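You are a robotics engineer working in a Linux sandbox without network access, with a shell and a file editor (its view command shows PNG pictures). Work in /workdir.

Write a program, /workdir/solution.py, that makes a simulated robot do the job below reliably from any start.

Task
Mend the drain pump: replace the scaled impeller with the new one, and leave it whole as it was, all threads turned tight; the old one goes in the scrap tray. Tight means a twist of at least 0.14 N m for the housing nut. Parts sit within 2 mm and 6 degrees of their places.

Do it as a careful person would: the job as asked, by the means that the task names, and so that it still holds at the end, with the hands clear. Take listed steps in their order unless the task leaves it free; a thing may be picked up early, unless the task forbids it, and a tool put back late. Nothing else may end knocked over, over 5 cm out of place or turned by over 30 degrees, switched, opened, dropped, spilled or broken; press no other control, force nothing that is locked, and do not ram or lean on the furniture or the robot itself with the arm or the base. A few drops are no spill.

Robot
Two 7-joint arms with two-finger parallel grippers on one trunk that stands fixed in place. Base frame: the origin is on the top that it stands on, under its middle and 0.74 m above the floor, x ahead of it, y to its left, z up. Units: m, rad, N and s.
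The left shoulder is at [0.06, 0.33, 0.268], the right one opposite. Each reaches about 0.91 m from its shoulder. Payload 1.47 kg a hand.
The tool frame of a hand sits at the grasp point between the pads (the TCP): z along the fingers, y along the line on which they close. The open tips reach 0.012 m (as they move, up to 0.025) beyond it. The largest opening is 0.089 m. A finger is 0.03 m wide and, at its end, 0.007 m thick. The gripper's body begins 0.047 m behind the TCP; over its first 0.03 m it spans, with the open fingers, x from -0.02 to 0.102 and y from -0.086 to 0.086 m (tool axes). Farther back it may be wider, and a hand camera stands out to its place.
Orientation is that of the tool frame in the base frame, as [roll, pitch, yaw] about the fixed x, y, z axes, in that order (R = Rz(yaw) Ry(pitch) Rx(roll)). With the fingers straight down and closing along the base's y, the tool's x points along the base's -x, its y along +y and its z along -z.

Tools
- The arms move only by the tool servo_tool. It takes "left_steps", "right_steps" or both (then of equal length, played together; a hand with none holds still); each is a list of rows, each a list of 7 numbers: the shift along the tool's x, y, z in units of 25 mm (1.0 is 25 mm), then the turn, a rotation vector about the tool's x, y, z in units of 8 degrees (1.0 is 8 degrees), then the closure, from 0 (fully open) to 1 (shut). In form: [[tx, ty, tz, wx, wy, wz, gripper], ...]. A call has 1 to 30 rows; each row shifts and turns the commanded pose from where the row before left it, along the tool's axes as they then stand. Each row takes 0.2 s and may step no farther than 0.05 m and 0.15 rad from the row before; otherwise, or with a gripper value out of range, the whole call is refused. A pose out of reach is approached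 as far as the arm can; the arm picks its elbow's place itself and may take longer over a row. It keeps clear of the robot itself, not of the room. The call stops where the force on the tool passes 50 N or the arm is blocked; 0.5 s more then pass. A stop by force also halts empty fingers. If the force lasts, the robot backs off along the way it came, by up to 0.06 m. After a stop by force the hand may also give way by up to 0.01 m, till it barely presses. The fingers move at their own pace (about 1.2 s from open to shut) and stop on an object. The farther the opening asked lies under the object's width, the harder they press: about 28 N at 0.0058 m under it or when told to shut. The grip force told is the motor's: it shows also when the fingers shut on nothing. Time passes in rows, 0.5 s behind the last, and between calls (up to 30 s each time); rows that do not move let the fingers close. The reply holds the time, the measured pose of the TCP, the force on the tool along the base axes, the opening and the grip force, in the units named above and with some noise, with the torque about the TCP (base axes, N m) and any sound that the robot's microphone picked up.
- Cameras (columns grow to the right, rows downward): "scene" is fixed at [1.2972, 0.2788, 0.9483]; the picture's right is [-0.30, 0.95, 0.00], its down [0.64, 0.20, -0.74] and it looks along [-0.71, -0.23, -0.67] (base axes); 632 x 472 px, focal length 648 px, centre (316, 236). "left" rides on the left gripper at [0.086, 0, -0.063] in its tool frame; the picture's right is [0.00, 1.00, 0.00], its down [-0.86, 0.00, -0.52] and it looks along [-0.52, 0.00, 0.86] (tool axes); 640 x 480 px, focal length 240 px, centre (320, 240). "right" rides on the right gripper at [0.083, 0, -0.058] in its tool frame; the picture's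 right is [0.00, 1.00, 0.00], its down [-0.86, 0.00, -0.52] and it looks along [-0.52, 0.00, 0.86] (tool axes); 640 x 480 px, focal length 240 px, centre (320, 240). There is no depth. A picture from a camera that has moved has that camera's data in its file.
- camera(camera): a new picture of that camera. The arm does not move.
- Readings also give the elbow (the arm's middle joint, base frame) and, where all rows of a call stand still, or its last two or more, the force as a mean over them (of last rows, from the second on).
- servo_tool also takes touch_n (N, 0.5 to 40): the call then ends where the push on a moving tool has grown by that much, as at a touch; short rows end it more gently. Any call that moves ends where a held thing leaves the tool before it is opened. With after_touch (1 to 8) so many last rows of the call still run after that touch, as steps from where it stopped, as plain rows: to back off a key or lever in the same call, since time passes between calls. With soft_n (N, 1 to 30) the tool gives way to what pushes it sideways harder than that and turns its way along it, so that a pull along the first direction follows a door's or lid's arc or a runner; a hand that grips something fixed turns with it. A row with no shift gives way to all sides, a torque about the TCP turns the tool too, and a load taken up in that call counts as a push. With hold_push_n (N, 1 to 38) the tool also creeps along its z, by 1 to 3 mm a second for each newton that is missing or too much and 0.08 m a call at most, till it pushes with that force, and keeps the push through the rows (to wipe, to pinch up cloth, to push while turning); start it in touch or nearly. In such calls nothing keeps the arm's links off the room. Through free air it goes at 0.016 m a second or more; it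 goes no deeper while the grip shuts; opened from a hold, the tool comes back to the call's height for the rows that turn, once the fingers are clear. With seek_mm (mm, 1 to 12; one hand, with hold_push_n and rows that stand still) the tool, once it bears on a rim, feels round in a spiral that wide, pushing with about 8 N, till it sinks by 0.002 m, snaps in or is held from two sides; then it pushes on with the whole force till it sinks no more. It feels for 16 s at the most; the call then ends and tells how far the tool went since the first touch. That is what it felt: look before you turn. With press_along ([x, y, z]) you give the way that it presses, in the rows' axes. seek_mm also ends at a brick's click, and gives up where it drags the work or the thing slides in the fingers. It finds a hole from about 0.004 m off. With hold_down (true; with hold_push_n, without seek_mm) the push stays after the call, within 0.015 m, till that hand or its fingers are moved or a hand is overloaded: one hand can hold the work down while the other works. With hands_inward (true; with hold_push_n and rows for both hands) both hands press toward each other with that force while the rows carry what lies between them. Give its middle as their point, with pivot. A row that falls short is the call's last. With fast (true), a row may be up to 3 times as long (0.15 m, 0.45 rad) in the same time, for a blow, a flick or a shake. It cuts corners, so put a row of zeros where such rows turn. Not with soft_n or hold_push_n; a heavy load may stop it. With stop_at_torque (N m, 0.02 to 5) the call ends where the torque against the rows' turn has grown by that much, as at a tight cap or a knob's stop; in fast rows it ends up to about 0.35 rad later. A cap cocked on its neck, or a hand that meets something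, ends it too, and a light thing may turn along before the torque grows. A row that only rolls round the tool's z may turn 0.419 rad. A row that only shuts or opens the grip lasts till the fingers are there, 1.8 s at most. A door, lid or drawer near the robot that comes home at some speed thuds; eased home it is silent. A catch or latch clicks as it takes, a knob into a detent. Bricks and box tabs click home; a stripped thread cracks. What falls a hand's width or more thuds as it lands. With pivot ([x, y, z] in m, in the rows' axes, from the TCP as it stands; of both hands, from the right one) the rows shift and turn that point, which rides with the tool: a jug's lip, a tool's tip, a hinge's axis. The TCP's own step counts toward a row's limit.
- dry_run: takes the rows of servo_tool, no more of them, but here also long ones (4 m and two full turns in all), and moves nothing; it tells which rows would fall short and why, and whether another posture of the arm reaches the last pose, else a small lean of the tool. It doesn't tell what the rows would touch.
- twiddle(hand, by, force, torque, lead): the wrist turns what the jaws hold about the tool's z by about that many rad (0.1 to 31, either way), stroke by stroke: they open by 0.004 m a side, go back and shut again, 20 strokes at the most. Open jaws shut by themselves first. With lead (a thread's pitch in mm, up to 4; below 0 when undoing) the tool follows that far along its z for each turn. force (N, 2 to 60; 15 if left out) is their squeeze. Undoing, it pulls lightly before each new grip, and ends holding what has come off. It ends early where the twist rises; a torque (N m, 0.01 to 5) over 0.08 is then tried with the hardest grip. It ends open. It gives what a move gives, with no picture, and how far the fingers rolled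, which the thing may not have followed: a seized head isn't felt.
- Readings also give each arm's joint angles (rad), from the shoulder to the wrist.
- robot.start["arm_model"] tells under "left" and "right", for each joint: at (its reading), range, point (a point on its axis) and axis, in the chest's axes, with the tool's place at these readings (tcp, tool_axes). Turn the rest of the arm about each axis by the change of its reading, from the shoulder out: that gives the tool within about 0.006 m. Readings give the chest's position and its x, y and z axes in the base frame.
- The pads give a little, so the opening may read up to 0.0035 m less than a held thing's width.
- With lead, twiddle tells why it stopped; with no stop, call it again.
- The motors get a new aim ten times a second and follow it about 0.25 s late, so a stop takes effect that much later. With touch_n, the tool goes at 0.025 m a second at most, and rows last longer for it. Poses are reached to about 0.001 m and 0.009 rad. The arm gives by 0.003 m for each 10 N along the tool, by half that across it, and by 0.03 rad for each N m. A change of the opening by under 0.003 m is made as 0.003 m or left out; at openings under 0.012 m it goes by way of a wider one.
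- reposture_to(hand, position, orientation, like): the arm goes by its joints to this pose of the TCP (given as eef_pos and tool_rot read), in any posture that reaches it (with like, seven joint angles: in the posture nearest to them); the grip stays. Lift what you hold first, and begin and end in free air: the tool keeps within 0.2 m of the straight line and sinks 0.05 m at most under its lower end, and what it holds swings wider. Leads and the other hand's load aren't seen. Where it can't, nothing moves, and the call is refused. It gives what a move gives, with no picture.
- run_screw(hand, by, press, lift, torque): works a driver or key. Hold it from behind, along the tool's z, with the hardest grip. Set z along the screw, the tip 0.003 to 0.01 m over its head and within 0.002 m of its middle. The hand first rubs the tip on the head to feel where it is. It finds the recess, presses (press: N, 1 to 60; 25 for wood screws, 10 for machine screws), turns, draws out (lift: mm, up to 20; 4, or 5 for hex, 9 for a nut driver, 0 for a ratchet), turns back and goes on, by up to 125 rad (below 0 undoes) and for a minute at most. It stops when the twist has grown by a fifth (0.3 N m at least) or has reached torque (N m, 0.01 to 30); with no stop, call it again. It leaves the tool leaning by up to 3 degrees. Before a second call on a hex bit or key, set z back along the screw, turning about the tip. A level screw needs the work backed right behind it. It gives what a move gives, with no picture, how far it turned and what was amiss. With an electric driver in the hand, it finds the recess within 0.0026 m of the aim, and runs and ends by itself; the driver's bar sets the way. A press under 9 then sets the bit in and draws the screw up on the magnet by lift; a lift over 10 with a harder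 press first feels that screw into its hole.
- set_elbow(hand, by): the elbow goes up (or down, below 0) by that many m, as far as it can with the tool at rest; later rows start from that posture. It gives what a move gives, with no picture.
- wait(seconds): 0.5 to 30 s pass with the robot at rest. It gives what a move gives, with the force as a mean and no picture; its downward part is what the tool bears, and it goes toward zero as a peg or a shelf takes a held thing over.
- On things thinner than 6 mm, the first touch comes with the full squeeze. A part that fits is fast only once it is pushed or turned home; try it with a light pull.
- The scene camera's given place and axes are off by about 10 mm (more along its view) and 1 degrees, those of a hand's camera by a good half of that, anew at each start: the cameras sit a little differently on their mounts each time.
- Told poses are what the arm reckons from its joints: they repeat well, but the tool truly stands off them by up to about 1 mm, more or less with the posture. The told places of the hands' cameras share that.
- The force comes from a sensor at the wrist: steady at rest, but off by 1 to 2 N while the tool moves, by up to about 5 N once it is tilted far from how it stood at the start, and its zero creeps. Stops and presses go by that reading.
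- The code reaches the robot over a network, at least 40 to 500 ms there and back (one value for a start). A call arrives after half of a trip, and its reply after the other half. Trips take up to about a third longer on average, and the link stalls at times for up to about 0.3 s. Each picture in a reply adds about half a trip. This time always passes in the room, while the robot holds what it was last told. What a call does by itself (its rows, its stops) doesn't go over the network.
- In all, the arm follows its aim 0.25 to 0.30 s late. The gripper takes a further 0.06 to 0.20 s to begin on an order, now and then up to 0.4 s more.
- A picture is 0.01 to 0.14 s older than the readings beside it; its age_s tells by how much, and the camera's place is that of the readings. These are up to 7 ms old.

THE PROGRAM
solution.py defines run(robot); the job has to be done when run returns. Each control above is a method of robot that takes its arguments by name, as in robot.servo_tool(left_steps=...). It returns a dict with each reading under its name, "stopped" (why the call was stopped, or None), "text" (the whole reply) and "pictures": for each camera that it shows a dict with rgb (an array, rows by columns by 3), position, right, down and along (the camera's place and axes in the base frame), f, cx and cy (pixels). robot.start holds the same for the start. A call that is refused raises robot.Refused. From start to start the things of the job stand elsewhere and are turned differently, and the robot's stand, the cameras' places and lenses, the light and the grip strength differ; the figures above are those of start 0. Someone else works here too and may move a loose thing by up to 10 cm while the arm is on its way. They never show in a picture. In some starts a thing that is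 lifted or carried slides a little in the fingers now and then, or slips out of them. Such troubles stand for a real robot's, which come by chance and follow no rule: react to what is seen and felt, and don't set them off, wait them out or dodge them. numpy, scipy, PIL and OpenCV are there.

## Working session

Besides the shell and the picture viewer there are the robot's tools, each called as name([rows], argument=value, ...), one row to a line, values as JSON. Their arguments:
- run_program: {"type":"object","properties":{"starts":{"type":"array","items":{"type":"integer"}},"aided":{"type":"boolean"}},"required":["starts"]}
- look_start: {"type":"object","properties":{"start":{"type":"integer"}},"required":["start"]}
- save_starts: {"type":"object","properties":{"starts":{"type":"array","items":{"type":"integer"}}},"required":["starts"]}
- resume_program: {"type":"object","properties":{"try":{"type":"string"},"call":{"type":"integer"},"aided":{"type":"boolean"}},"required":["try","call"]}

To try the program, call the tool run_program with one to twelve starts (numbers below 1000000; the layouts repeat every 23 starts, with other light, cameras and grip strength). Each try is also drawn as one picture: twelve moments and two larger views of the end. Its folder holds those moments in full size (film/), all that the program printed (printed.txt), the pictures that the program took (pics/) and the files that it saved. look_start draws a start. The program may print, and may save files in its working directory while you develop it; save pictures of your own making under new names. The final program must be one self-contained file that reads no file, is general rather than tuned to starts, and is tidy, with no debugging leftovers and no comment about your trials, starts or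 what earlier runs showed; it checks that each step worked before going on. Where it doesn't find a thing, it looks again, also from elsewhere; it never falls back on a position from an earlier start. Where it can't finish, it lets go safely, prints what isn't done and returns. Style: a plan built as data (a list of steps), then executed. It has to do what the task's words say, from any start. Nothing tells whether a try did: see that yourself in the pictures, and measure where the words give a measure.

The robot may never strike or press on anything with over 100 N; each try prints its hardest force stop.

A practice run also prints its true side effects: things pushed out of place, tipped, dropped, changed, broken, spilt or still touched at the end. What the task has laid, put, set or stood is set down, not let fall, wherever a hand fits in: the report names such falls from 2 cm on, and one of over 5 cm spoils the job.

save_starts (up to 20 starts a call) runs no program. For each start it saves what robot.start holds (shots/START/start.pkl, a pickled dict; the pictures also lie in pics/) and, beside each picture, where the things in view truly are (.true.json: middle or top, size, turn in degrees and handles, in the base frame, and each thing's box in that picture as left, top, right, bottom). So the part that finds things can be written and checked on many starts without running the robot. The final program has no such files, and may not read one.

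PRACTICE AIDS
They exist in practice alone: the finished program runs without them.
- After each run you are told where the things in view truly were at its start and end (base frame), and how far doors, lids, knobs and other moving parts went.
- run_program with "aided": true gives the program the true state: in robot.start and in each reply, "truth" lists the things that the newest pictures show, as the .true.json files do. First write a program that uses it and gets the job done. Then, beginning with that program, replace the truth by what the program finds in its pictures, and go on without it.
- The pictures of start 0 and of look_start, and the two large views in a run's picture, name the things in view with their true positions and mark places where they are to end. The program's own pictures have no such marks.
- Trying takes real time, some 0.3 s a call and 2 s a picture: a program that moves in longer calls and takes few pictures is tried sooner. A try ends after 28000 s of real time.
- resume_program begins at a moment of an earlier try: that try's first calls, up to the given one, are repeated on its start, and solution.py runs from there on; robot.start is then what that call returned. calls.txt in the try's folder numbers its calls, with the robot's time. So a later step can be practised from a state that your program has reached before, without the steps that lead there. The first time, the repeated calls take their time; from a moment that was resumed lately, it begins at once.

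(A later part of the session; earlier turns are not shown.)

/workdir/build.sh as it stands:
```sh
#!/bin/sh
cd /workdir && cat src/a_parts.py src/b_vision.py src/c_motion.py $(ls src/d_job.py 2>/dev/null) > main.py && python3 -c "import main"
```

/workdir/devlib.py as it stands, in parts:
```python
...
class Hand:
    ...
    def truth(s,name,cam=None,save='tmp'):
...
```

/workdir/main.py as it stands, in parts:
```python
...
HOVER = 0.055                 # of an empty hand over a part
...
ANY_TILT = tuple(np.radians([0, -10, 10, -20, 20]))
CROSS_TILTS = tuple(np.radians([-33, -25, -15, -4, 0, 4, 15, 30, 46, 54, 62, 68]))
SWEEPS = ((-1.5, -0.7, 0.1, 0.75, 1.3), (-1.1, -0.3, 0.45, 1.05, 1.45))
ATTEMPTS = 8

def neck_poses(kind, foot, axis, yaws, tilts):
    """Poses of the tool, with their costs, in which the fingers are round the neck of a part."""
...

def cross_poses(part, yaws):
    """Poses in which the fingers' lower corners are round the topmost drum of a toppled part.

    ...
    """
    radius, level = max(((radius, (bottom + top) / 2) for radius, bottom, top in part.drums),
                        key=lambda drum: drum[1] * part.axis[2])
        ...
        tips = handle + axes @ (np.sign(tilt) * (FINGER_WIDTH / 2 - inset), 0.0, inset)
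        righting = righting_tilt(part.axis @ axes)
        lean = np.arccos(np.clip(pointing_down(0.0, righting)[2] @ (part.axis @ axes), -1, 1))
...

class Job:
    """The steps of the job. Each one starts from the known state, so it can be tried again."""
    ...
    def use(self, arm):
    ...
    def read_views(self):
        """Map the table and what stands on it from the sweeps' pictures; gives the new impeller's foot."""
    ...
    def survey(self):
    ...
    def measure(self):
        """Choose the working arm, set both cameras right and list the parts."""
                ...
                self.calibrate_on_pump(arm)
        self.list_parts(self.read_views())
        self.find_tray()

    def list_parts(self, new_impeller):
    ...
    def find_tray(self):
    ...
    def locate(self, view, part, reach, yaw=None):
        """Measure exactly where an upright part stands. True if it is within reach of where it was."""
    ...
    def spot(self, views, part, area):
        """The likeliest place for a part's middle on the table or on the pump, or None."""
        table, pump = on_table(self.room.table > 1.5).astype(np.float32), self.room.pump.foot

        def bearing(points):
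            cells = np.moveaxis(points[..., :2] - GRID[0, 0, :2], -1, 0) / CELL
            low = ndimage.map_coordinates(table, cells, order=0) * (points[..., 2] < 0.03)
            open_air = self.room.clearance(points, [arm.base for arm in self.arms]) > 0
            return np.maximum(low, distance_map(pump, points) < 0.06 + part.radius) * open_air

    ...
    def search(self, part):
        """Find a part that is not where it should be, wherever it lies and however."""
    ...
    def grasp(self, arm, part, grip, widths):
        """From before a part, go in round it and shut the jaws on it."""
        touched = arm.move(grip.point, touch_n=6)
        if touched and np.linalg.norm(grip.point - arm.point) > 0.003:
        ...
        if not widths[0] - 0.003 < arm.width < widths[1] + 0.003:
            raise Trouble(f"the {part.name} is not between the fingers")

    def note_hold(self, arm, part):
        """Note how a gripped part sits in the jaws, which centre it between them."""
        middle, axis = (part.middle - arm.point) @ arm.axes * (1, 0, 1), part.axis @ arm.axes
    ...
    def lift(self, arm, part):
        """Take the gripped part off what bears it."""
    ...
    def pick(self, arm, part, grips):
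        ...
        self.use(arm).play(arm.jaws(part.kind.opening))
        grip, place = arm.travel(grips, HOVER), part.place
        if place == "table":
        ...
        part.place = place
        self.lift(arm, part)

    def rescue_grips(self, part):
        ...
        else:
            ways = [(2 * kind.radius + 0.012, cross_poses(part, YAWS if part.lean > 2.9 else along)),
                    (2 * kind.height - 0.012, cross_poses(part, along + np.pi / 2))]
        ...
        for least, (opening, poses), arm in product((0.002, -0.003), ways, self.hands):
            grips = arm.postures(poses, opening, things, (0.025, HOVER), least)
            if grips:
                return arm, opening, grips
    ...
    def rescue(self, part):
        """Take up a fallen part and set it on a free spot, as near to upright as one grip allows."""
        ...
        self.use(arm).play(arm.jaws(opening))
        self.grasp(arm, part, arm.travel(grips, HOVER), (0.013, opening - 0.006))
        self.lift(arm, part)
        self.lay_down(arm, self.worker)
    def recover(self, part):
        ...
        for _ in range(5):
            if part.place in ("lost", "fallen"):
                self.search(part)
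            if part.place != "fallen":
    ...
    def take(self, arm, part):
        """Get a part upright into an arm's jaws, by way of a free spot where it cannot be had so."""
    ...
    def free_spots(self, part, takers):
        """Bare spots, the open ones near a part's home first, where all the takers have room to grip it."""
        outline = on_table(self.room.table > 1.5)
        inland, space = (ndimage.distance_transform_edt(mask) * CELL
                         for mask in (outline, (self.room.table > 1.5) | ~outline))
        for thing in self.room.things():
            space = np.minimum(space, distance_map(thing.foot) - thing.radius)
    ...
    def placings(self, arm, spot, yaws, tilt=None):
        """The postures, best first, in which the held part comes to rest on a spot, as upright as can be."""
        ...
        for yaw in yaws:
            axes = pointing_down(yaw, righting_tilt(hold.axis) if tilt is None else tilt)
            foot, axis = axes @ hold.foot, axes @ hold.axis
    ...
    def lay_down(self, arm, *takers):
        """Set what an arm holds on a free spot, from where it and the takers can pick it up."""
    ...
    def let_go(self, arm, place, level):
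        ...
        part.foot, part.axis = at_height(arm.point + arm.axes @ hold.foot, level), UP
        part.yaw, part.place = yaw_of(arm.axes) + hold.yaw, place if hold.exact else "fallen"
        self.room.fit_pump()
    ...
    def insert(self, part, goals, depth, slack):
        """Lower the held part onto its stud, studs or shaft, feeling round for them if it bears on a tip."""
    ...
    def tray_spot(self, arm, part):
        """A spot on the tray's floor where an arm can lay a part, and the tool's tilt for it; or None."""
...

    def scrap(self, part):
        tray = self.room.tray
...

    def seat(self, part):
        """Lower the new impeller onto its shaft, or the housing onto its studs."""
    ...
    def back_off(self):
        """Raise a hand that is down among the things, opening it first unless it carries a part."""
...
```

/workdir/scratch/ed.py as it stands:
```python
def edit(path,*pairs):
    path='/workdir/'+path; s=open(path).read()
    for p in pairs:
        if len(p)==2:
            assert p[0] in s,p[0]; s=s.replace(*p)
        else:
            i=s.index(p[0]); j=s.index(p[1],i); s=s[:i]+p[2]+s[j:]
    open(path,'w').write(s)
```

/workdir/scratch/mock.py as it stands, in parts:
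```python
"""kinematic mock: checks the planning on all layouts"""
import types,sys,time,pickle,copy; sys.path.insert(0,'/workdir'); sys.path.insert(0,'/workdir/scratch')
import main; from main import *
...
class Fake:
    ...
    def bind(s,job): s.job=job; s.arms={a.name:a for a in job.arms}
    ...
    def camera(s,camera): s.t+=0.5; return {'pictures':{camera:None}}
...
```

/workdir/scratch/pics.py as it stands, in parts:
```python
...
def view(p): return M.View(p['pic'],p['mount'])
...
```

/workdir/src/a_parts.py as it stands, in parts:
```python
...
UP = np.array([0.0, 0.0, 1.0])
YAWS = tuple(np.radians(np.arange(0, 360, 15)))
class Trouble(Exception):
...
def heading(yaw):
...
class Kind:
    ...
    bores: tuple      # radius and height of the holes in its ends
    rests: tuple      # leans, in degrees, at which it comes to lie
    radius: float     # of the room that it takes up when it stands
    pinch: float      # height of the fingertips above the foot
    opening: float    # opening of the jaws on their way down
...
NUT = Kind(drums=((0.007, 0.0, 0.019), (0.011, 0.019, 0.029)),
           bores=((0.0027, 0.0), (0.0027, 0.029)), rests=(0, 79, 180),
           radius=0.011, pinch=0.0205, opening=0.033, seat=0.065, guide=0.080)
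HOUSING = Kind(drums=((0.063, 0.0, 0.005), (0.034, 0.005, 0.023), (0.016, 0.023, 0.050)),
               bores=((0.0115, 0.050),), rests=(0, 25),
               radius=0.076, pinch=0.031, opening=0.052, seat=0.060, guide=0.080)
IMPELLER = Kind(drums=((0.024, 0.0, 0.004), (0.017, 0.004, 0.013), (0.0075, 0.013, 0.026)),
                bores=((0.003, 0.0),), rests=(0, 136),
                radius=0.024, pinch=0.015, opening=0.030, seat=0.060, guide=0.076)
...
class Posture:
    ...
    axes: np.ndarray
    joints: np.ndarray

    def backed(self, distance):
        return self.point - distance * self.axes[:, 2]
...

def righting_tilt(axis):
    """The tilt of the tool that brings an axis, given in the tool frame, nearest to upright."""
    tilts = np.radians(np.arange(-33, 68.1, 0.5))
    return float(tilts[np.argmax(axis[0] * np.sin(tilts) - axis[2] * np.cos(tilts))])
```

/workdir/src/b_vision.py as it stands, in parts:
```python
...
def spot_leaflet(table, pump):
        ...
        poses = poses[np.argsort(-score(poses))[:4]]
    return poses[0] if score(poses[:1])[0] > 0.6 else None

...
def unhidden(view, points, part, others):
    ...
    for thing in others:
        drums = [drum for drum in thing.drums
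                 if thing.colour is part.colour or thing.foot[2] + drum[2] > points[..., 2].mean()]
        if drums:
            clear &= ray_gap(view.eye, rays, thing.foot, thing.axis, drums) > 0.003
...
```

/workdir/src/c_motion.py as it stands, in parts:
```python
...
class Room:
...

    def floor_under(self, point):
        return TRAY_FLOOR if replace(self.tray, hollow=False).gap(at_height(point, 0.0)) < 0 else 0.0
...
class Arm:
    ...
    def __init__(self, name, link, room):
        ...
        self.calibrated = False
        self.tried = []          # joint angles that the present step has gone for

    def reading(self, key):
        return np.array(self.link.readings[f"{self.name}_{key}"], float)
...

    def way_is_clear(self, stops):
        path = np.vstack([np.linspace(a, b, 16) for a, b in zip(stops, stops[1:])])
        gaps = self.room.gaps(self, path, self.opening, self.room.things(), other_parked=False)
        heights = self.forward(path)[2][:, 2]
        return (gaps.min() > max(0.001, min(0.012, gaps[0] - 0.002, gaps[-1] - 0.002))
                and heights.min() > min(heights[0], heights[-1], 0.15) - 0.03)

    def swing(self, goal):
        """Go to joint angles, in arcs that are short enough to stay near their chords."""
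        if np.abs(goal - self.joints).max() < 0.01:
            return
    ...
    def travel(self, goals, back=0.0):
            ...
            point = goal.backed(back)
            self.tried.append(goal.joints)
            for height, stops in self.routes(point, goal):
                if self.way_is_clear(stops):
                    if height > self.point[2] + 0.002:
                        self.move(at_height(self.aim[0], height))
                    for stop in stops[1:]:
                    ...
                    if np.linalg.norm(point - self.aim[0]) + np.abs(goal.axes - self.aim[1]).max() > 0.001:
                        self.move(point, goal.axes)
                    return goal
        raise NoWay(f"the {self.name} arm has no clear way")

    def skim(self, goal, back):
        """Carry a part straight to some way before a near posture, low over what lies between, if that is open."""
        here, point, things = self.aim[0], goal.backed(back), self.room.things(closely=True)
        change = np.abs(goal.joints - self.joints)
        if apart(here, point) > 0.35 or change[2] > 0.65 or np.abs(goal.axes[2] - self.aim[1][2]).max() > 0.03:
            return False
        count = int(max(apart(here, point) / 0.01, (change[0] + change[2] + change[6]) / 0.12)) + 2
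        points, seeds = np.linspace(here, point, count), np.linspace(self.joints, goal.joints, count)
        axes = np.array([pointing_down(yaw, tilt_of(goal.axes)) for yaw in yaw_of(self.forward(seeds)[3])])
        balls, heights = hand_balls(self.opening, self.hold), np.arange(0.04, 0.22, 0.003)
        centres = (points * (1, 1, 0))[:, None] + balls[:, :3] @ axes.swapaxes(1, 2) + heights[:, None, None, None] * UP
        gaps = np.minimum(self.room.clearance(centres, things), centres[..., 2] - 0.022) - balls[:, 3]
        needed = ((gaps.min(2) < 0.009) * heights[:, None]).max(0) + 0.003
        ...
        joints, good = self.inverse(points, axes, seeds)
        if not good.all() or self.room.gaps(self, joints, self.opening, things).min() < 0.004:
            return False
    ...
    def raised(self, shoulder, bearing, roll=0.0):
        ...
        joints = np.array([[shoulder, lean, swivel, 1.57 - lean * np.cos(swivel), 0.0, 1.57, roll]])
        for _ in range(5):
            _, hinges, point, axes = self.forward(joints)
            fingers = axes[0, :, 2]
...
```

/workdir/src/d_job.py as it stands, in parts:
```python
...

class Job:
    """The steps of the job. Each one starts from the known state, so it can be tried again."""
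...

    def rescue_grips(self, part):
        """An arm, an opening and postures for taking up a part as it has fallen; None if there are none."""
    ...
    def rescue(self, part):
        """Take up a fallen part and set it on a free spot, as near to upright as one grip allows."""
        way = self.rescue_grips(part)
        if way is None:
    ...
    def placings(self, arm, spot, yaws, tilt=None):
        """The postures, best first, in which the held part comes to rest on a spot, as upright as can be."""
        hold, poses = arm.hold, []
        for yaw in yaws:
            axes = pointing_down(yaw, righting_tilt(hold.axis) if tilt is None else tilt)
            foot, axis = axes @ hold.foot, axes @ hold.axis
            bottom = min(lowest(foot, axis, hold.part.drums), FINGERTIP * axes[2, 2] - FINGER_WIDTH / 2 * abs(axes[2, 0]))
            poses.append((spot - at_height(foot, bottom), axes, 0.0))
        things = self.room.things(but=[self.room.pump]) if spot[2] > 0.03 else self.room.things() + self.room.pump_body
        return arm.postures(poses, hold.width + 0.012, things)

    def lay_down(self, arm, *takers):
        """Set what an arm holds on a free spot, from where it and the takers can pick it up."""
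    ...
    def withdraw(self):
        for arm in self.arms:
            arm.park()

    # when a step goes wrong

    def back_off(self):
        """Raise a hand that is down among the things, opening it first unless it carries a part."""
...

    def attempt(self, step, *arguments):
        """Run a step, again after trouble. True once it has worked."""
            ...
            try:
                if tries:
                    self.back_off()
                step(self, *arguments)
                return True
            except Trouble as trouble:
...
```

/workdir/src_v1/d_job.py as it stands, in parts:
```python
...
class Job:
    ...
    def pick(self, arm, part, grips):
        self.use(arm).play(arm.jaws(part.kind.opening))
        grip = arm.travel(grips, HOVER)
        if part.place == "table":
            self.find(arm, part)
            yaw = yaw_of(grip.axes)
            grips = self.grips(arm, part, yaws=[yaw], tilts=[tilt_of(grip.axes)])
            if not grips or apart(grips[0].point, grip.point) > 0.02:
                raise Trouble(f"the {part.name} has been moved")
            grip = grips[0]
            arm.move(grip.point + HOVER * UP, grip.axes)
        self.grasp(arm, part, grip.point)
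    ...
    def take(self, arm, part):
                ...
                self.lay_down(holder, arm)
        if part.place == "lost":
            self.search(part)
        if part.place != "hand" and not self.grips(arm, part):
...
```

```bash
cd /workdir; cat > /tmp/e1.py <<'EOF'
import sys; sys.path.insert(0,'/workdir/scratch')
from ed import edit
edit('src/a_parts.py',
('''    rests: tuple      # leans, in degrees, at which it comes to lie
''','''    rests: tuple      # leans, in degrees, at which it comes to lie
    steady: float     # lean, in degrees, from which it surely drops back on its foot
'''),
('rests=(0, 79, 180),','rests=(0, 84, 180), steady=8,'),
('rests=(0, 25),','rests=(0, 25), steady=45,'),
('rests=(0, 136),','rests=(0, 136), steady=55,'),
('''    joints: np.ndarray

    def backed''','''    joints: np.ndarray

    def backed'''),
('''def righting_tilt(axis):
    """The tilt of the tool that brings an axis, given in the tool frame, nearest to upright."""
    tilts = np.radians(np.arange(-33, 68.1, 0.5))
    return float(tilts[np.argmax(axis[0] * np.sin(tilts) - axis[2] * np.cos(tilts))])
''','''def righting(axis):
    """The tilt of the tool that brings an axis, given in the tool frame, nearest to upright; and the lean left."""
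    tilts = np.radians(np.arange(-33, 68.1, 0.5))
    rise = axis[0] * np.sin(tilts) - axis[2] * np.cos(tilts)
    return float(tilts[np.argmax(rise)]), float(np.arccos(min(rise.max(), 1.0)))
'''))
edit('src/b_vision.py',
('''        drums = [drum for drum in thing.drums
                 if thing.colour is part.colour or thing.foot[2] + drum[2] > points[..., 2].mean()]
''','''        level = -np.inf if thing.colour is part.colour else points[..., 2].mean() - thing.foot[2]
        drums = [(radius, bottom, min(top, view.eye[2])) for radius, bottom, top in thing.drums if top > level]
'''))
edit('src/c_motion.py',
('''    def floor_under(self, point):''','''    def inland(self):
        """How far each cell of the grid lies from the table's edge."""
        return ndimage.distance_transform_edt(on_table(self.table > 1.5)) * CELL

    def floor_under(self, point):'''),
('''        if apart(here, point) > 0.35 or change[2] > 0.65 or np.abs''','''        balls, heights = hand_balls''',
'''        if apart(here, point) > 0.35 or change[2] > 0.65:
            return False
        count = int(max(apart(here, point) / 0.01, change.sum() / 0.12)) + 2
        points, seeds = np.linspace(here, point, count), np.linspace(self.joints, goal.joints, count)
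        axes = self.forward(seeds)[3]
'''),
('''np.arange(0.04, 0.22, 0.003)''','''np.arange(0.03, 0.22, 0.003)'''),
('''centres[..., 2] - 0.022) - balls''','''centres[..., 2] - 0.018) - balls'''),
('''        if not good.all() or self.room.gaps(self, joints, self.opening, things).min() < 0.004:''',
'''        good &= (joints[:, 5] > 0.25) & (self.room.gaps(self, joints, self.opening, things) > 0.004)
        if not good.all():'''))
edit('src/d_job.py',
('CROSS_TILTS = tuple(np.radians([-33, -25, -15, -4, 0, 4, 15, 30, 46, 54, 62, 68]))','CROSS_TILTS = tuple(np.radians([-33, -25, -17, -10, 0, 15, 30, 44, 52, 60, 68]))'),
('ATTEMPTS = 8','ATTEMPTS = 12'),
('''def cross_poses(part, yaws):''','''    radius, level = max''','''def cross_poses(part, yaws, most=180):
    """Poses in which the fingers' lower corners are round the topmost drum of a toppled part.

    Only those count from which tilting the tool leaves the part leaning by so many degrees at most.
    """
'''),
('''        righting = righting_tilt(part.axis @ axes)''','''    return poses''','''        last_tilt, lean = righting(part.axis @ axes)
        if np.degrees(lean) <= most:
            poses.append((tips - FINGERTIP * axes[:, 2], axes, 3 * lean + 0.5 * (abs(tilt) + abs(last_tilt))))
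'''),
('''        table, pump = on_table(self.room.table > 1.5).astype(np.float32), self.room.pump.foot
''','''        inland, pump = self.room.inland(), self.room.pump.foot
'''),
('''            low = ndimage.map_coordinates(table, cells, order=0) * (points[..., 2] < 0.03)
''','''            low = (ndimage.map_coordinates(inland, cells, order=0) > 0.006 + points[..., 2]) & (points[..., 2] < 0.03)
'''),
('return np.maximum(low, distance_map(pump, points) < 0.06 + part.radius) * open_air','return (low | (distance_map(pump, points) < 0.06 + part.radius)) & open_air'),
('''            ways = [(2 * kind.radius + 0.012, cross_poses''','''        things = self''','''            across = YAWS if part.lean > 2.9 else along
            ways = [(2 * kind.radius + 0.012, cross_poses(part, across, kind.steady)),
                    (2 * kind.radius + 0.012, cross_poses(part, across)),
                    (2 * kind.height - 0.012, cross_poses(part, along + np.pi / 2))]
'''),
('''            grips = arm.postures(poses, opening, things, (0.025, HOVER), least)
''','''            grips = poses and arm.postures(poses, opening, things, (0.025, HOVER), least)
'''),
('''        self.grasp(arm, part, arm.travel(grips, HOVER), (0.013, opening - 0.006))
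        self.lift''','''        self.grasp(arm, part, arm.travel(grips, HOVER), (0.013, opening - 0.006))
        self.lift'''),
('''        """From before a part, go in round it and shut the jaws on it."""
''','''        """From before a part, go in round it and shut the jaws on it. A loose part that is missed is lost."""
        place, part.place = part.place, "pump" if part.place == "pump" else "lost"
'''),
('''            raise Trouble(f"the {part.name} is not between the fingers")

    def note_hold''','''            raise Trouble(f"the {part.name} is not between the fingers")
        part.place = place

    def note_hold'''),
('''        grip, place = arm.travel(grips, HOVER), part.place''','''        self.lift(arm, part)''','''        grip = arm.travel(grips, HOVER)
        if part.place == "table":
            if not self.locate(arm.look(), part, 0.015, part.yaw):
                part.place = "lost"
                raise Trouble(f"the {part.name} is not where it was")
            grip.point = neck_poses(part.kind, part.foot, UP, [yaw_of(grip.axes)], [tilt_of(grip.axes)])[0][0]
            arm.move(grip.backed(HOVER))
        self.grasp(arm, part, grip, [part.kind.neck] * 2)
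'''),
('''            if part.place in ("lost", "fallen"):
                self.search''','''            if part.place == "lost":
                self.search'''),
('for _ in range(5):\n            if part.place == "lost"','for _ in range(6):\n            if part.place == "lost"'),
('''        outline = on_table(self.room.table > 1.5)
        inland, space = (ndimage.distance_transform_edt(mask) * CELL
                         for mask in (outline, (self.room.table > 1.5) | ~outline))
''','''        inland = self.room.inland()
        space = ndimage.distance_transform_edt((self.room.table > 1.5) | (inland == 0)) * CELL
'''),
('righting_tilt(hold.axis) if','righting(hold.axis)[0] if'),
('place if hold.exact else "fallen"','place if hold.exact else "lost"'),
('''    def scrap(self, part):''','''    def seat(self''','''    def lies_in_tray(self, part):
        """Look for the tray; true if a part lies on its floor."""
        self.find_tray()
        return self.room.floor_under(part.middle) > 0 and lowest(part.foot, part.axis, part.drums) < TRAY_FLOOR + 0.006

    def scrap(self, part):
        if part.place == "lost":
            self.search(part)
        if part.place != "hand" and self.lies_in_tray(part):
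            part.place = "tray"
            return
        arm = next((arm for arm in self.hands if self.tray_spot(arm, part)), None)
        if arm is None:
            raise Trouble("the scrap tray is out of reach")
        self.take(arm, part)
        spot, tilt = self.tray_spot(arm, part) or (at_height(self.room.tray.foot, TRAY_FLOOR), 0.0)
        if self.lower(arm, self.carry(arm, self.placings(arm, spot, YAWS, tilt), TRAY_SIZE[2] + 0.005)) > 0.011:
            self.lay_down(arm)
            raise Trouble(f"something is in the way under the {part.name}")
        self.let_go(arm, "tray", TRAY_FLOOR)
        if not self.lies_in_tray(part):
            part.place = "lost"
            raise Trouble("the scrap tray is not where it was")

'''),
('''        self.list_parts(self.read_views())
        self.find_tray()''','''        self.list_parts(self.read_views())
        self.find_tray()'''))
EOF
python3 /tmp/e1.py && ./build.sh && grep -n 'righting' main.py
cat > scratch/mockr.py <<'EOF'
"""rescue planning on random fallen parts"""
import sys; sys.path.insert(0,'/workdir/scratch')
from mock import *
def setup(st):
    f=Fake(st); job=Job(f); f.bind(job); T=data.truth(st)
    views=[View(o['pic'],np.zeros(6)) for o in data.survey(st)]
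    Arm.look=lambda self: (f.camera(self.name),types.SimpleNamespace(yaw=yaw_of(self.axes)))[1]
    rv=Job.read_views
    def read(self): self.views=views; return rv(self)
    job.read_views=lambda: read(job)
    (c,yaw),=T['pump housing'][:1]; yaw=np.radians(yaw-90); mid=at_height(c,0)-0.006*heading(yaw)
    main.calibrate=lambda *a:(np.zeros(6),mid,yaw)
    job.locate=lambda *a:True; job.sighting=lambda *a:types.SimpleNamespace(match=lambda *a:1)
    main.locate_tray=lambda v,a:(at_height(T['scrap tray'][0][0],0),np.radians(T['scrap tray'][0][1]))
    def lower(arm,point,*a): arm.move(point); return 0
    job.lower=lower
    job.survey(); job.measure(); return f,job
if __name__=='__main__':
  name=sys.argv[1]; lean=float(sys.argv[2]); N=int(sys.argv[3])
  for st in sys.argv[4:]:
    f,job=setup(int(st)); rng=np.random.default_rng(int(st)); part=job.parts[name]; inland=job.room.inland(); out=[]; t0=time.time()
    lg=Job.let_go; ca=Job.carry; gr=Job.grasp
    def let_go(arm,place,level): out[-1]+=f">{np.degrees(tilt_of(arm.axes)):.0f}={np.degrees(np.arccos(min(1,(arm.axes@arm.hold.axis)[2]))):.0f}"; lg(job,arm,place,level)
    def carry(arm,goals,back):
        ok=job.use(arm).skim(goals[0],back); out[-1]+='~' if ok else '/'; return (goals[0] if ok else arm.travel(goals,back)).point
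    def grasp(arm,part,grip,w): out[-1]+=f"{arm.name[0]}{np.degrees(tilt_of(grip.axes)):.0f}"+('L' if w[1]>2*part.kind.radius+0.007 else ''); f.neck=w[1]-0.006; gr(job,arm,part,grip,w)
    job.let_go=let_go; job.carry=carry; job.grasp=grasp
    for i in range(N):
        part.place='lost'
        while True:
            p=job.room.pump.foot+rng.uniform(0.06,0.25)*heading(rng.uniform(0,7)); c=((p-GRID[0,0])/CELL).round().astype(int)
            if inland[c[0],c[1]]>0.02 and job.room.clearance(p+0.011*UP,job.room.things([part],True)+[a.base for a in job.arms])>part.radius+0.004: break
        part.axis=leaning(rng.uniform(0,7),np.radians(lean)); part.foot=p-part.kind.height/2*part.axis; part.foot[2]-=lowest(part.foot,part.axis,part.drums); part.place='fallen'
        out.append('')
        for a in job.arms: a.tried.clear()
        try: job.rescue(part)
        except Trouble as e:
            out[-1]+=f'[{str(e)[-22:]} {p[:2].round(2)}]'
            for a in job.arms: a.hold=None
        job.back_off()
    print(st,job.worker.name,'cpu',round(time.time()-t0),' '.join(out),flush=True)
EOF
(timeout 560 python3 scratch/mockr.py "first nut" 84 14 0 1 3 4 8 > scratch/m1.txt 2>&1 & timeout 560 python3 scratch/mockr.py "first nut" 84 14 9 12 13 16 20 > scratch/m2.txt 2>&1; wait); cat scratch/m1.txt scratch/m2.txt | cut -c1-500
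```

```text
243:def righting(axis):
1197:        last_tilt, lean = righting(part.axis @ axes)
1556:            axes = pointing_down(yaw, righting(hold.axis)[0] if tilt is None else tilt)
0 right cpu 19 r-25~>59=0 r-10~>68=6 r-10~>68=6 r52L~>52=84 r15~>-33=36 r0L~>-0=84 r15L/>15=84 r-25~>59=0 r-33L~>-33=84 r15~>-33=36 r-25~>59=0 l-10L~>-10=84 l-25/>59=0 l44~>68=60
1 right cpu 13 l-25~>59=0 r0~>-33=51 r-25/>59=0 r0/>68=16 [ reached where it lies [0.14 0.3 ]] r0~>-33=51 l-10~>68=6 r-10/>68=6 r15/>-33=36 r-25/>59=0 r-17~>67=0 r44~>68=60 r-10~>68=6 r-25/>59=0
3 right cpu 10 [ reached where it lies [0.14 0.29]] r-25/>59=0 [ reached where it lies [0.   0.25]] r0~>68=16 l-25~>59=0 l15L/>15=84 l-33/>51=0 r-25/>59=0 r44~>-33=7 [t arm has no clear way [-0.04  0.12]] r-10~>68=6 r-25/>59=0 r68L~>68=84 [ reached where it lies [-0.05  0.05]]
4 left cpu 27 [ reached where it lies [-0.11 -0.28]] l44~>-33=7 l15~>-33=36 l0L/>0=84 r-25L/[t arm has no clear way [-0.07 -0.34]] [ reached where it lies [ 0.08 -0.25]] r15/>-33=36 l-33~>51=0 r-33L/>-33=84 l30~>68=46 l-25~>59=0 l-25/>59=0 l60~>-24=0 l-10~>68=6
   !! row not reached right [ 1.322  1.079 -0.07   0.477 -0.065  1.702 -0.814] [0.268 0.312 0.192]
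Traceback (most recent call last):
  File "/workdir/scratch/mockr.py", line 40, in <module>
    job.back_off()
    ~~~~~~~~~~~~^^
  File "/workdir/main.py", line 1773, in back_off
    arm.back(0.03 if arm.hold else HOVER, touch_n=15)
    ~~~~~~~~^^^^^^^^^^^^^^^^^^^^^^^^^^^^^^^^^^^^^^^^^
  File "/workdir/main.py", line 1036, in back
    return self.shift(-distance * self.aim[1][:, 2], **guards)
           ~~~~~~~~~~^^^^^^^^^^^^^^^^^^^^^^^^^^^^^^^^^^^^^^^^^
  File "/workdir/main.py", line 1033, in shift
    return self.move(self.aim[0] + shift, pace=pace, **guards)
           ~~~~~~~~~^^^^^^^^^^^^^^^^^^^^^^^^^^^^^^^^^^^^^^^^^^
  File "/workdir/main.py", line 1030, in move
    raise Trouble(f"the {self.name} arm falls short")
main.Trouble: the right arm falls short
9 right cpu 14 r-25/>59=0 r-33L~>-33=84 r-25~>59=0 r-17/>67=0 r-17~>67=0 l-33/>51=0 r-33~>51=0 [ reached where it lies [-0.01  0.26]] r-25L~>-25=84 r-25~>59=0 r-25/>59=0 l68L~>68=84 [t arm has no clear way [0.   0.24]] l-25~>59=0
12 left cpu 17 l-33~>51=0 l60~>-24=0 l-25/>59=0 r68/>-16=0 l-17~>67=0 l-17~>67=0 r-17~>67=0 l-17~>-33=68 l-10~>68=6 l-33~>51=0 l-25~>59=0 l52~>68=68 l-25~>59=0 l52L/>52=84
13 left cpu 13 l15~>-33=36 l-33~>51=0 l-10~>68=6 r-33L/>-33=84 l-33~>51=0 l-10~>68=6 l-25~>59=0 l-25~>59=0 [ reached where it lies [ 0.05 -0.22]] [ reached where it lies [ 0.   -0.26]] l-10/>68=6 l0L~>0=84 l52~>68=68 l15~>-33=36
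   !! row not reached left [ 1.078  1.447 -0.413  0.365  0.236  2.515  2.946] [ 0.318 -0.044  0.088]
16 left cpu 18 l0/>68=16 l-17/>67=0 [ reached where it lies [ 0.18 -0.24]] l-25/>59=0 l44~>-33=7 r60~>-24=0 l-17~>-33=68 l0/>-33=51 l-25/>59=0 l-25/>59=0 l-17/>-33=68 r60/>68=76 l-25L/>-25=84 l0L/[t arm has no clear way [ 0.19 -0.05]]
20 right cpu 52 [ reached where it lies [0.06 0.05]] [t arm has no clear way [0.02 0.1 ]] [t arm has no clear way [0.11 0.23]] [t arm has no clear way [ 0.35 -0.06]] [t arm has no clear way [0.27 0.13]] [arm cannot stand aside [ 0.04 -0.06]] [t arm has no clear way [ 0.09 -0.12]] [t arm has no clear way [0.29 0.07]] [arm cannot stand aside [ 0.13 -0.05]] [t arm has no clear way [ 0.3  -0.09]] [t arm has no clear way [0.14 0.25]] [t arm has no clear way [ 0.25 -0.  ]] [arm cannot stand aside [ 0.
```

```bash
cd /workdir; cat > /tmp/d1.py <<'EOF'
import sys; sys.path.insert(0,'/workdir/scratch')
from mockr import *
f,job=setup(20)
for a in job.arms: print(a.name,a.point,a.joints,a.parked,job.room.gaps(a,a.joints[None],a.opening,job.room.things(),False))
job.back_off()
for a in job.arms: print(a.name,a.point,a.joints,a.parked,job.room.gaps(a,a.joints[None],a.opening,job.room.things(),False))
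a=job.worker
c=a.column(a.point,a.axes,a.joints); print([(round(h,3),job.room.gaps(a,q[None],a.opening,job.room.things(),False)) for h,q in c])
print(job.room.leaflet,job.room.tray.foot)
try: a.park(); print('ok')
except Trouble as e: print(e)
EOF
python3 /tmp/d1.py; tail -c 600 scratch/m2.txt
```

```text
left [0.354 0.783 0.37 ] [ 1.95  -0.25  -2.9    1.327 -0.059  1.571  0.   ] True [0.02]
right [0.212 0.277 0.2  ] [ 1.326  0.563  0.     1.348  0.     1.231 -0.507] False [0.018]
left [0.354 0.783 0.37 ] [ 1.95  -0.25  -2.9    1.327 -0.059  1.571  0.   ] True [-0.004]
right [0.212 0.277 0.255] [ 1.326  0.553 -0.     1.207  0.     1.383 -0.507] False [-0.004]
[(np.float64(0.255), array([-0.004])), (np.float64(0.26), array([-0.005]))]
[-0.076  0.03   1.571] [0.206 0.307 0.   ]
the right arm cannot stand aside
/>-25=84 l0L/[t arm has no clear way [ 0.19 -0.05]]
20 right cpu 52 [ reached where it lies [0.06 0.05]] [t arm has no clear way [0.02 0.1 ]] [t arm has no clear way [0.11 0.23]] [t arm has no clear way [ 0.35 -0.06]] [t arm has no clear way [0.27 0.13]] [arm cannot stand aside [ 0.04 -0.06]] [t arm has no clear way [ 0.09 -0.12]] [t arm has no clear way [0.29 0.07]] [arm cannot stand aside [ 0.13 -0.05]] [t arm has no clear way [ 0.3  -0.09]] [t arm has no clear way [0.14 0.25]] [t arm has no clear way [ 0.25 -0.  ]] [arm cannot stand aside [ 0.13 -0.08]] [t arm has no clear way [0.05 0.06]]
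```

```bash
cd /workdir; cat > /tmp/e1.py <<'EOF'
import sys; sys.path.insert(0,'/workdir/scratch')
from ed import edit
edit('src/c_motion.py',
('''        self.tried = []          # joint angles that the present step has gone for
''','''        self.tried = []          # joint angles that the present step has gone for
        self.arrival = None      # the point in free air where its latest way across ended
'''),
('''    def way_is_clear(self, stops):''','''    def swing(self''','''    def way_is_clear(self, stops):
        """True if a way keeps its distance; it may begin closer than that, if it gets no closer."""
        path = np.vstack([np.linspace(a, b, 16) for a, b in zip(stops, stops[1:])])
        gaps = self.room.gaps(self, path, self.opening, self.room.things(), other_parked=False)
        clear = gaps > max(0.001, min(0.012, gaps[0] - 0.002, gaps[-1] - 0.002))
        leaving = np.cumprod(~clear & (gaps > gaps[0] - 0.002)) > 0
        heights = self.forward(path)[2][:, 2]
        return (clear | leaving).all() and heights.min() > min(heights[0], heights[-1], 0.15) - 0.03

'''),
('''                if self.way_is_clear(stops):
                    if height''','''                if self.way_is_clear(stops):
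                    self.arrival = None
                    if height'''),
('''                        self.move(point, goal.axes)
                    return goal''','''                        self.move(point, goal.axes)
                    self.arrival = point
                    return goal'''),
('''        self.tried.append(goal.joints)
        self.play(self.line(points[0]''','''        self.tried.append(goal.joints)
        self.arrival = None
        self.play(self.line(points[0]'''),
('''        self.move(point, goal.axes)
        return True
''','''        self.move(point, goal.axes)
        self.arrival = point
        return True

    def back_out(self):
        """Where the hand has gone down among the things, bring it up again; open, unless it carries a part."""
        if self.arrival is not None and self.point[2] < self.arrival[2] - 0.003:
            if not self.hold:
                self.release()
            self.move(self.arrival, touch_n=15)
'''))
edit('src/d_job.py',
('''    def back_off(self):''','''    def attempt(''',''),
('''                if tries:
                    self.back_off()
''','''                for arm in self.arms if tries else ():
                    arm.back_out()
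'''),
('''        self.back_off()
        for arm in self.arms:
            if arm.hold:''','''        for arm in self.arms:
            arm.back_out()
            if arm.hold:'''),
('''        """The postures, best first, in which the held part comes to rest on a spot, as upright as can be."""
''','''        """The postures, best first, in which the held part comes to rest on a spot, as upright as can be.

        One that will topple again is best left side on to the arm, which can then stand it up.
        """
'''),
('''            poses.append((spot - at_height(foot, bottom), axes, 0.0))
''','''            end_on = (axis[2] < 0.95) * abs(np.cos(azimuth(axis) - azimuth(spot - arm.base.foot)))
            poses.append((spot - at_height(foot, bottom), axes, 5 * end_on))
'''))
edit('scratch/mockr.py',
('''; lg(job,arm,place,level)
''','''; ax=arm.axes@arm.hold.axis; job.fall=ax; lg(job,arm,place,level)
    def search(part):
        ax=job.fall; l=np.degrees(np.arccos(min(1,ax[2]))); job.look_at(part.foot+0.01*UP,0.12,job.hands); out[-1]+=','
        if l<(17 if part.kind is NUT else 70): part.place='table'; return
        part.axis=leaning(azimuth(ax),np.radians(part.kind.rests[1])); part.foot[2]-=lowest(part.foot,part.axis,part.drums); part.place='fallen'
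    job.search=search
'''),
('try: job.rescue(part)','try: job.recover(part)'),
('        job.back_off()\n','        for a in job.arms: a.back_out()\n'))
EOF
python3 /tmp/e1.py && ./build.sh
(timeout 560 python3 scratch/mockr.py "first nut" 84 14 0 1 3 4 8 > scratch/m1.txt 2>&1 & timeout 560 python3 scratch/mockr.py "first nut" 84 14 9 12 13 16 20 > scratch/m2.txt 2>&1; wait); cat scratch/m1.txt scratch/m2.txt | sed -E 's/[lr]-?[0-9]+[~\/]>-?[0-9]+=[0-9],/+/g' | cut -c1-500
```

```text
0 right cpu 31 + + + r52L~>52=84,+ r15~>-33=36,+ r0L~>-0=84,+ r15L/>15=84,+ + r-33L~>-33=84,+ r15~>-33=36,+ + l-10L~>-10=84,+ + l44~>68=60,+
1 right cpu 19 + r0~>-33=51,+ + r0/>68=16, [ reached where it lies [0.14 0.3 ]] r0~>-33=51,+ + + r15/>-33=36,+ + + r44~>68=60,+ + +
3 right cpu 14 [ reached where it lies [0.14 0.29]] + [ reached where it lies [0.   0.25]] r0~>68=16, + l15L/>15=84,+ + + + [t arm has no clear way [-0.04  0.12]] + + r68L~>68=84,+ [ reached where it lies [-0.05  0.05]]
4 left cpu 43 [ reached where it lies [-0.11 -0.28]] + l15~>-33=36,l30~>68=46,l30~>68=46,l0~>-33=51,l0~>-33=51,l15/>68=31[ nut does not stand up [0.18 0.  ]] l0L/>0=84,l0~>-33=51,l30~>68=46,l30~>68=46,l0~>-33=51,l15/>68=31[ nut does not stand up [-0.02 -0.2 ]] r-25L/[t arm has no clear way [-0.07 -0.34]] [ reached where it lies [ 0.08 -0.25]] r15/>-33=36,r44~>68=60,+ + r-33L/>-33=84,+ l30~>68=46,l30~>68=46,l30/>68=46,l0~>-33=51,l0~>-33=51,l15~>68=31[ nut does not stand up [-0.03 -0.09]] + + + +
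8 right cpu 21 r15L~>15=84,r15~>68=31,+ + r-17/>-33=68,+ r52L~>52=84,+ [ reached where it lies [0.07 0.05]] + + r15L~>15=84,r15~>68=31,+ + + r-10~>-33=61,+ r-10L/>-10=84,+ [t arm has no clear way [-0.    0.08]] +
   !! row not reached right [ 0.927  0.542 -0.257  2.169  0.461  1.644 -3.063] [ 0.182 -0.115  0.057]
9 right cpu 19 + r-33L~>-33=84,+ + + + + + [ reached where it lies [-0.01  0.26]] r-25L~>-25=84,+ + + l68L~>68=84,+ r-17L/>-17=84,+ +
12 left cpu 32 + + + + + + + l-17~>-33=68,l30~>68=46,l30~>68=46,l30~>68=46,l15~>68=31,l15~>68=31[ nut does not stand up [ 0.07 -0.22]] + + + l52~>68=68,l30~>68=46,l30/>68=46,l30~>68=46,l15~>68=31,l-25~>-33=76[ nut does not stand up [ 0.1  -0.22]] + l52L/>52=84,+
13 left cpu 18 l15~>-33=36,+ + + r-33L/>-33=84,+ + + + + [ reached where it lies [ 0.05 -0.22]] [ reached where it lies [ 0.   -0.26]] + l0L~>-0=84,+ l52~>68=68,+ l15~>-33=36,+
16 left cpu 17 l0/>68=16, + [ reached where it lies [ 0.18 -0.24]] + + + l-17~>-33=68,+ l0/>-33=51,+ + + l-17/>-33=68,+ r60/>68=76,+ l-25L/>-25=84,+ l0L~>0=84,+
20 right cpu 26 [ reached where it lies [0.06 0.05]] + r-17~>-33=68,+ + r0~>-33=51,+ l68L~>68=84,r0/>-33=51,+ + + + + r-25L/>-25=84,+ + + [t arm has no clear way [0.05 0.06]]
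```

```bash
cd /workdir; cat > /tmp/e1.py <<'EOF'
import sys; sys.path.insert(0,'/workdir/scratch')
from ed import edit
edit('src/d_job.py',
('''def cross_poses(part, yaws, most=180):''','''class Job:''','''def cross_poses(part, yaws, most=180):
    """Poses in which the fingers' lower corners are round the topmost drum of a toppled part.

    Only those count from which tilting the tool leaves the part leaning by so many degrees at most.
    """
    radius, level = max(((radius, (bottom + top) / 2) for radius, bottom, top in part.drums),
                        key=lambda drum: drum[1] * part.axis[2])
    handle = part.foot + level * part.axis
    depth = min(handle[2] - lowest(part.foot, part.axis, part.drums) - 0.0025, 1.2 * radius)
    poses = []
    for tilt, yaw in product(CROSS_TILTS, yaws):
        axes, inset = pointing_down(yaw, tilt), depth / (np.cos(tilt) + abs(np.sin(tilt)))
        tips = handle + axes @ (np.sign(tilt) * (FINGER_WIDTH / 2 - inset), (part.middle - handle) @ axes[:, 1], inset)
        last_tilt, lean = righting(part.axis @ axes)
        skew = abs(part.axis @ axes[:, 1] * (part.axis @ heading(yaw)))
        if np.degrees(lean) <= most:
            poses.append((tips - FINGERTIP * axes[:, 2], axes, 3 * lean + 12 * skew + (abs(tilt) + abs(last_tilt)) / 2))
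    return poses


def rescue_ways(part):
    """Openings of the jaws, each with its poses, for taking up a fallen part; the first one stands it up."""
    kind = part.kind
    if part.lean < 0.8 or kind is HOUSING:
        return [(kind.opening, neck_poses(kind, part.foot, part.axis, YAWS, ANY_TILT))]
    yaws = azimuth(part.axis) + np.array(YAWS)
    across = yaws if part.lean > 2.9 else yaws[::12]
    return [(2 * kind.radius + 0.012, cross_poses(part, across, kind.steady)),
            (2 * kind.radius + 0.012, cross_poses(part, across)),
            (np.hypot(2 * kind.radius, kind.height) + 0.008, cross_poses(part, yaws))]


'''),
('''    def rescue_grips(self, part):''','''            grips = poses and''','''    def rescue_grips(self, part, ways, margins=(0.002, -0.003)):
        """An arm, an opening and postures for taking up a part as it has fallen; None if there are none."""
        things = self.room.things([part], closely=True)
        for least, (opening, poses), arm in product(margins, ways, self.hands):
'''),
('way = self.rescue_grips(part)','way = self.rescue_grips(part, rescue_ways(part))'),
('''        """The postures, best first, in which the held part comes to rest on a spot, as upright as can be.

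        One that will topple again is best left side on to the arm, which can then stand it up.
        """
''','''        """The postures, best first, in which the held part comes to rest on a spot, as upright as can be."""
'''),
('''            end_on = (axis[2] < 0.95) * abs(np.cos(azimuth(axis) - azimuth(spot - arm.base.foot)))
            poses.append((spot - at_height(foot, bottom), axes, 5 * end_on))
''','''            poses.append((spot - at_height(foot, bottom), axes, 0.0))
'''),
('''    def lay_down(self, arm, *takers):''','''        if self.lower(arm''','''    def can_be_stood(self, part, spot, axis):
        """True if a part that is let go on a spot with its axis so stands, or topples so that it can be stood up."""
        if axis[2] > np.cos(np.radians(part.kind.steady + 5)):
            return True
        axis = leaning(azimuth(axis), np.radians(part.kind.rests[1]))
        lying = replace(part, foot=spot - lowest(spot, axis, part.drums) * UP, axis=axis)
        return self.rescue_grips(lying, rescue_ways(lying)[:1], [0.008]) is not None

    def lay_down(self, arm, *takers):
        """Set what an arm holds on a free spot, from where it and the takers can pick it up."""
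        hold, part = arm.hold, arm.hold.part
        spots = tee(islice(self.free_spots(part, {arm, *takers}), 16), 3)
        for spot, tilt, choosy in chain(product_lazily):
            pass
'''))
EOF
sed -n '/def lay_down/,/def carry/p' src/d_job.py
```

```text
    def lay_down(self, arm, *takers):
        """Set what an arm holds on a free spot, from where it and the takers can pick it up."""
        part = arm.hold.part
        for tilt, spot in product((None, 0.0), islice(self.free_spots(part, {arm, *takers}), 12)):
            goals = self.placings(arm, spot, YAWS, tilt)
            if goals:
                break
        else:
            raise Trouble(f"there is no free spot for the {part.name}")
        if self.lower(arm, self.carry(arm, goals, LOW)) > 0.011:
            self.room.strays.append(Thing("something", spot, ((0.03, 0.0, 0.03),)))
            raise Trouble(f"something is in the way under the {part.name}")
        self.let_go(arm, "table", 0.0)

    def carry(self, arm, goals, back):
```

```bash
cd /workdir; python3 - <<'EOF'
s=open('/tmp/e1.py').read()
i=s.index("        hold, part = arm.hold, arm.hold.part\n        spots = tee"); j=s.index("'''))",i)
s=s[:i]+'''        hold, part = arm.hold, arm.hold.part
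        choices = (righting(hold.axis)[0], True), (0.0, True), (0.0, False)
        for (tilt, choosy), spot in product(choices, islice(self.free_spots(part, {arm, *takers}), 12)):
            yaws = [yaw for yaw in YAWS if not choosy or self.can_be_stood(part, spot, pointing_down(yaw, tilt) @ hold.axis)]
            goals = yaws and self.placings(arm, spot, yaws, tilt)
            if goals:
                break
        else:
            raise Trouble(f"there is no free spot for the {part.name}")
'''+s[j:]
s+='''
edit('src/d_job.py',
("""        headroom = self.room.clearance(GRID[free]""","""        offered, headroom = [], self.room.clearance(GRID[free]"""),
("""            if all(0.2 < apart(spot, arm.base.foot) < 0.66 and abs(arm.bearing(spot)) < 2.0 for arm in takers):
""","""            in_range = all(0.2 < apart(spot, arm.base.foot) < 0.66 and abs(arm.bearing(spot)) < 2.0 for arm in takers)
            if in_range and all(apart(spot, other) > 0.03 for other in offered):
"""),
("""                    yield spot""","""                    offered.append(spot)
                    yield spot"""))
'''
open('/tmp/e1.py','w').write(s)
EOF
python3 /tmp/e1.py && ./build.sh
(timeout 570 python3 scratch/mockr.py "first nut" 84 14 0 1 3 4 8 > scratch/m1.txt 2>&1 & timeout 570 python3 scratch/mockr.py "first nut" 84 14 9 12 13 16 20 > scratch/m2.txt 2>&1; wait); cat scratch/m1.txt scratch/m2.txt | sed -E 's/[lr]-?[0-9]+[~\/]>-?[0-9]+=[0-9],/+/g' | cut -c1-500
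```

```text
0 right cpu 41 + + + r52L~>52=84,+ r0L~>68=60,+ r0L~>-0=84,+ r30L/>30=84,+ + r44L~>44=84,+ r15~>-33=36,+ + r0L~>-33=77,+ + l44~>68=60,+
1 right cpu 24 + r0~>-33=51,+ + r0/>68=16, [ reached where it lies [0.14 0.3 ]] r0~>-33=51,+ + + r15/>-33=36,+ + + r44~>68=60,+ + +
3 right cpu 37 r68L/>-15=30,+ + r-17L/>-33=80,+ r0~>68=16, + l15L/>68=74,+ + + + [t arm has no clear way [-0.04  0.12]] + + l68L~>-0=74,+ [ reached where it lies [-0.05  0.05]]
4 left cpu 44 [ reached where it lies [-0.11 -0.28]] + l15~>-33=36,+ l15L/>68=74,+ r-25L/>-25=84,+ [ reached where it lies [ 0.08 -0.25]] r15~>-33=36,+ l52L~>-32=15, [ reached where it lies [-0.12 -0.28]] l30~>68=46,+ + + + +
8 right cpu 31 r15L~>15=84,+ + r-17/>-33=68,+ r-33L~>45=59,+ [ reached where it lies [0.07 0.05]] + + r15L~>15=84,+ + + r-10~>-33=61,+ r-10L/>-10=84,+ r-17L~>-33=73,+ +
9 right cpu 32 + r-33L~>35=74,+ + + + + + r-25L/>-33=77,+ r-33L/>-33=84,+ + + r-33L~>-33=84,+ r-17L/>67=15, +
12 left cpu 31 + + + l60L~>-24=15, + + + l-17~>-33=68,+ + + + l52/>68=68,+ + l-33L~>-33=84,+
13 left cpu 32 l52L~>68=69,+ + + r68L/>0=74,+ + + + + [t arm has no clear way [ 0.05 -0.22]] [t arm has no clear way [ 0.   -0.26]] + l0L~>0=84,+ l0L/>68=74,+ l15~>68=31,+
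16 left cpu 31 l0/>68=16, + l-25L/>-33=80,+ + + + l-17~>-33=68,+ l0/>-33=51,+ + + l-17/>-33=68,+ r60/>68=76,+ l-25L/>-25=84,+ l0L/>-0=84,+
20 right cpu 39 [ reached where it lies [0.06 0.05]] + r-17~>-33=68,+ + r0~>-33=51,+ l68L~>68=84,+ + + + + r52L/>-31=30,+ + + [t arm has no clear way [0.05 0.06]]
```

```bash
cd /workdir; (timeout 570 python3 scratch/mockr.py "new impeller" 136 10 0 1 3 4 8 12 > scratch/m1.txt 2>&1 & (timeout 300 python3 scratch/mockr.py "first nut" 180 6 9 12 13 4; timeout 270 python3 scratch/mockr.py "housing" 0.1 6 9 12 13 4 3) > scratch/m2.txt 2>&1; wait); cat scratch/m1.txt scratch/m2.txt | sed -E 's/[lr]-?[0-9]+[~\/]>-?[0-9]+=[0-9],/+/g' | cut -c1-400
```

```text
0 right cpu 22 r-25~>68=43, r-17~>68=51, r-10~>68=58, r-17~>68=51, r-33~>68=35, r0~>68=68, r-25~>68=43, r0~>68=68, r-17~>68=51, r15~>68=83,r-25~>68=43,
1 right cpu 23 l-25~>68=43, r15~>68=83,r-17~>68=51, r-25~>68=43, r0~>68=68, l-25~>68=43, r-25L/>68=45, r15~>-33=88,r-17/>68=51, r-33~>68=35, r-17~>68=51, r30~>68=98,r-17/>68=51,
   !! row not reached left [ 0.76   0.671  0.475  1.993 -0.444  1.765  3.089] [0.218 0.109 0.057]
   !! row not reached left [ 0.787  0.683  0.468  1.978 -0.459  1.777  3.131] [0.219 0.105 0.056]
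   !! row not reached left [ 0.815  0.699  0.458  1.963 -0.477  1.785 -3.109] [0.22  0.101 0.054]
3 right cpu 33 r-0~>-33=103,r-33/>68=35, r-25~>68=43, r-33~>68=35, r0~>68=68, r-17~>68=51, r15/>68=83,r-33~>68=35, l-33~>68=35, r-25~>68=43, r-33L~>68=82,r-25~>68=43, l0/>68=68,
4 left cpu 32 [t arm has no clear way [-0.11 -0.28]] l-33~>68=35, l0~>68=68, l-33~>68=35, l-10~>-33=113,l-33/>68=35, l15~>-33=88,l-33/>68=35, l-25~>68=43, l-25/>68=43, l0~>68=68, l-33~>68=35,
8 right cpu 26 r-25L~>68=88,r-17~>68=51, r-17~>68=51, r0/>-33=103,r-25~>68=43, r-25L~>68=58, r-25~>68=43, l44~>-33=59, r0/>68=68, r-0L~>68=106,r-17~>68=51, r15~>68=83,r-25~>68=43, l-17~>68=51,
12 left cpu 31 l-33L~>68=82,l-17~>68=51, l-0~>-33=103,r-25~>68=43, l-33/>68=35, l-25~>68=43, r-33~>68=35, l-17/>-33=120,r-25~>68=43, l-33/>68=35, l44~>-33=59, l-25/>68=43, l44~>68=112,l-17/>68=51,
9 right cpu 22 r-33~>68=79,+ [t arm has no clear way [-0.02  0.07]] r-33/>68=79,+ r-33/>68=79,+ r-33~>68=79,+ r-33/>68=79,+
   !! row not reached left [ 2.62  -0.517 -2.123  2.622  1.92   0.701 -3.088] [ 0.316 -0.01   0.06 ]
   !! row not reached left [ 2.694 -0.645 -2.228  2.576  1.929  0.677  3.081] [ 0.316 -0.01   0.031]
   !! row not reached left [ 2.663 -0.626 -2.217  2.594  1.905  0.684  3.1  ] [ 0.316 -0.003  0.034]
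   !! row not reached left [ 2.559 -0.541 -2.188  2.656  1.815  0.73  -3.108] [0.316 0.023 0.044]
   !! row not reached left [ 2.607 -0.534 -2.112  2.62   1.919  0.686 -3.098] [ 0.316 -0.01   0.059]
   !! row not reached left [ 2.682 -0.655 -2.217  2.575  1.927  0.666  3.076] [ 0.316 -0.01   0.031]
   !! row not reached left [ 2.65  -0.637 -2.205  2.593  1.903  0.672  3.095] [ 0.316 -0.003  0.034]
   !! row not reached left [ 2.544 -0.553 -2.174  2.656  1.812  0.718 -3.112] [0.316 0.023 0.044]
   !! row not reached left [ 2.595 -0.534 -2.097  2.621  1.918  0.68  -3.094] [ 0.316 -0.01   0.061]
   !! row not reached left [ 2.677 -0.661 -2.211  2.573  1.928  0.659  3.073] [ 0.316 -0.01   0.031]
   !! row not reached left [ 2.645 -0.643 -2.199  2.591  1.904  0.665  3.091] [ 0.316 -0.003  0.034]
   !! row not reached left [ 2.537 -0.56  -2.166  2.654  1.812  0.71  -3.115] [0.316 0.022 0.044]
12 left cpu 23 l-33/>68=79,+ l68~>-33=79,+ l-33/>68=79,+ l68~>-33=79,+ l-25/>68=87,+ l-33/>68=79,+
13 left cpu 18 l-33~>68=79,+ l-33~>68=79,+ l-33~>68=79,+ r-25/>68=87,+ l-33~>68=79,+ l-33~>68=79,+
4 left cpu 35 r-33/>68=79,+ l-33~>68=79,+ l-33~>68=79,+ l15/>68=127,+ [t arm has no clear way [-0.07 -0.34]] [ reached where it lies [ 0.08 -0.25]]
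9 right cpu 5 + + + + + +
12 left cpu 4 + + + + + +
13 left cpu 4 + + + + + +
4 left cpu 2 l0[e spot for the housing [ 0.21 -0.08]] l-0[e spot for the housing [ 0.24 -0.09]] l-0[e spot for the housing [ 0.21 -0.08]] l0[e spot for the housing [0.23 0.  ]] l0[e spot for the housing [ 0.23 -0.14]] l0[e spot for the housing [ 0.22 -0.2 ]]
3 right cpu 4 + + + + + +
```

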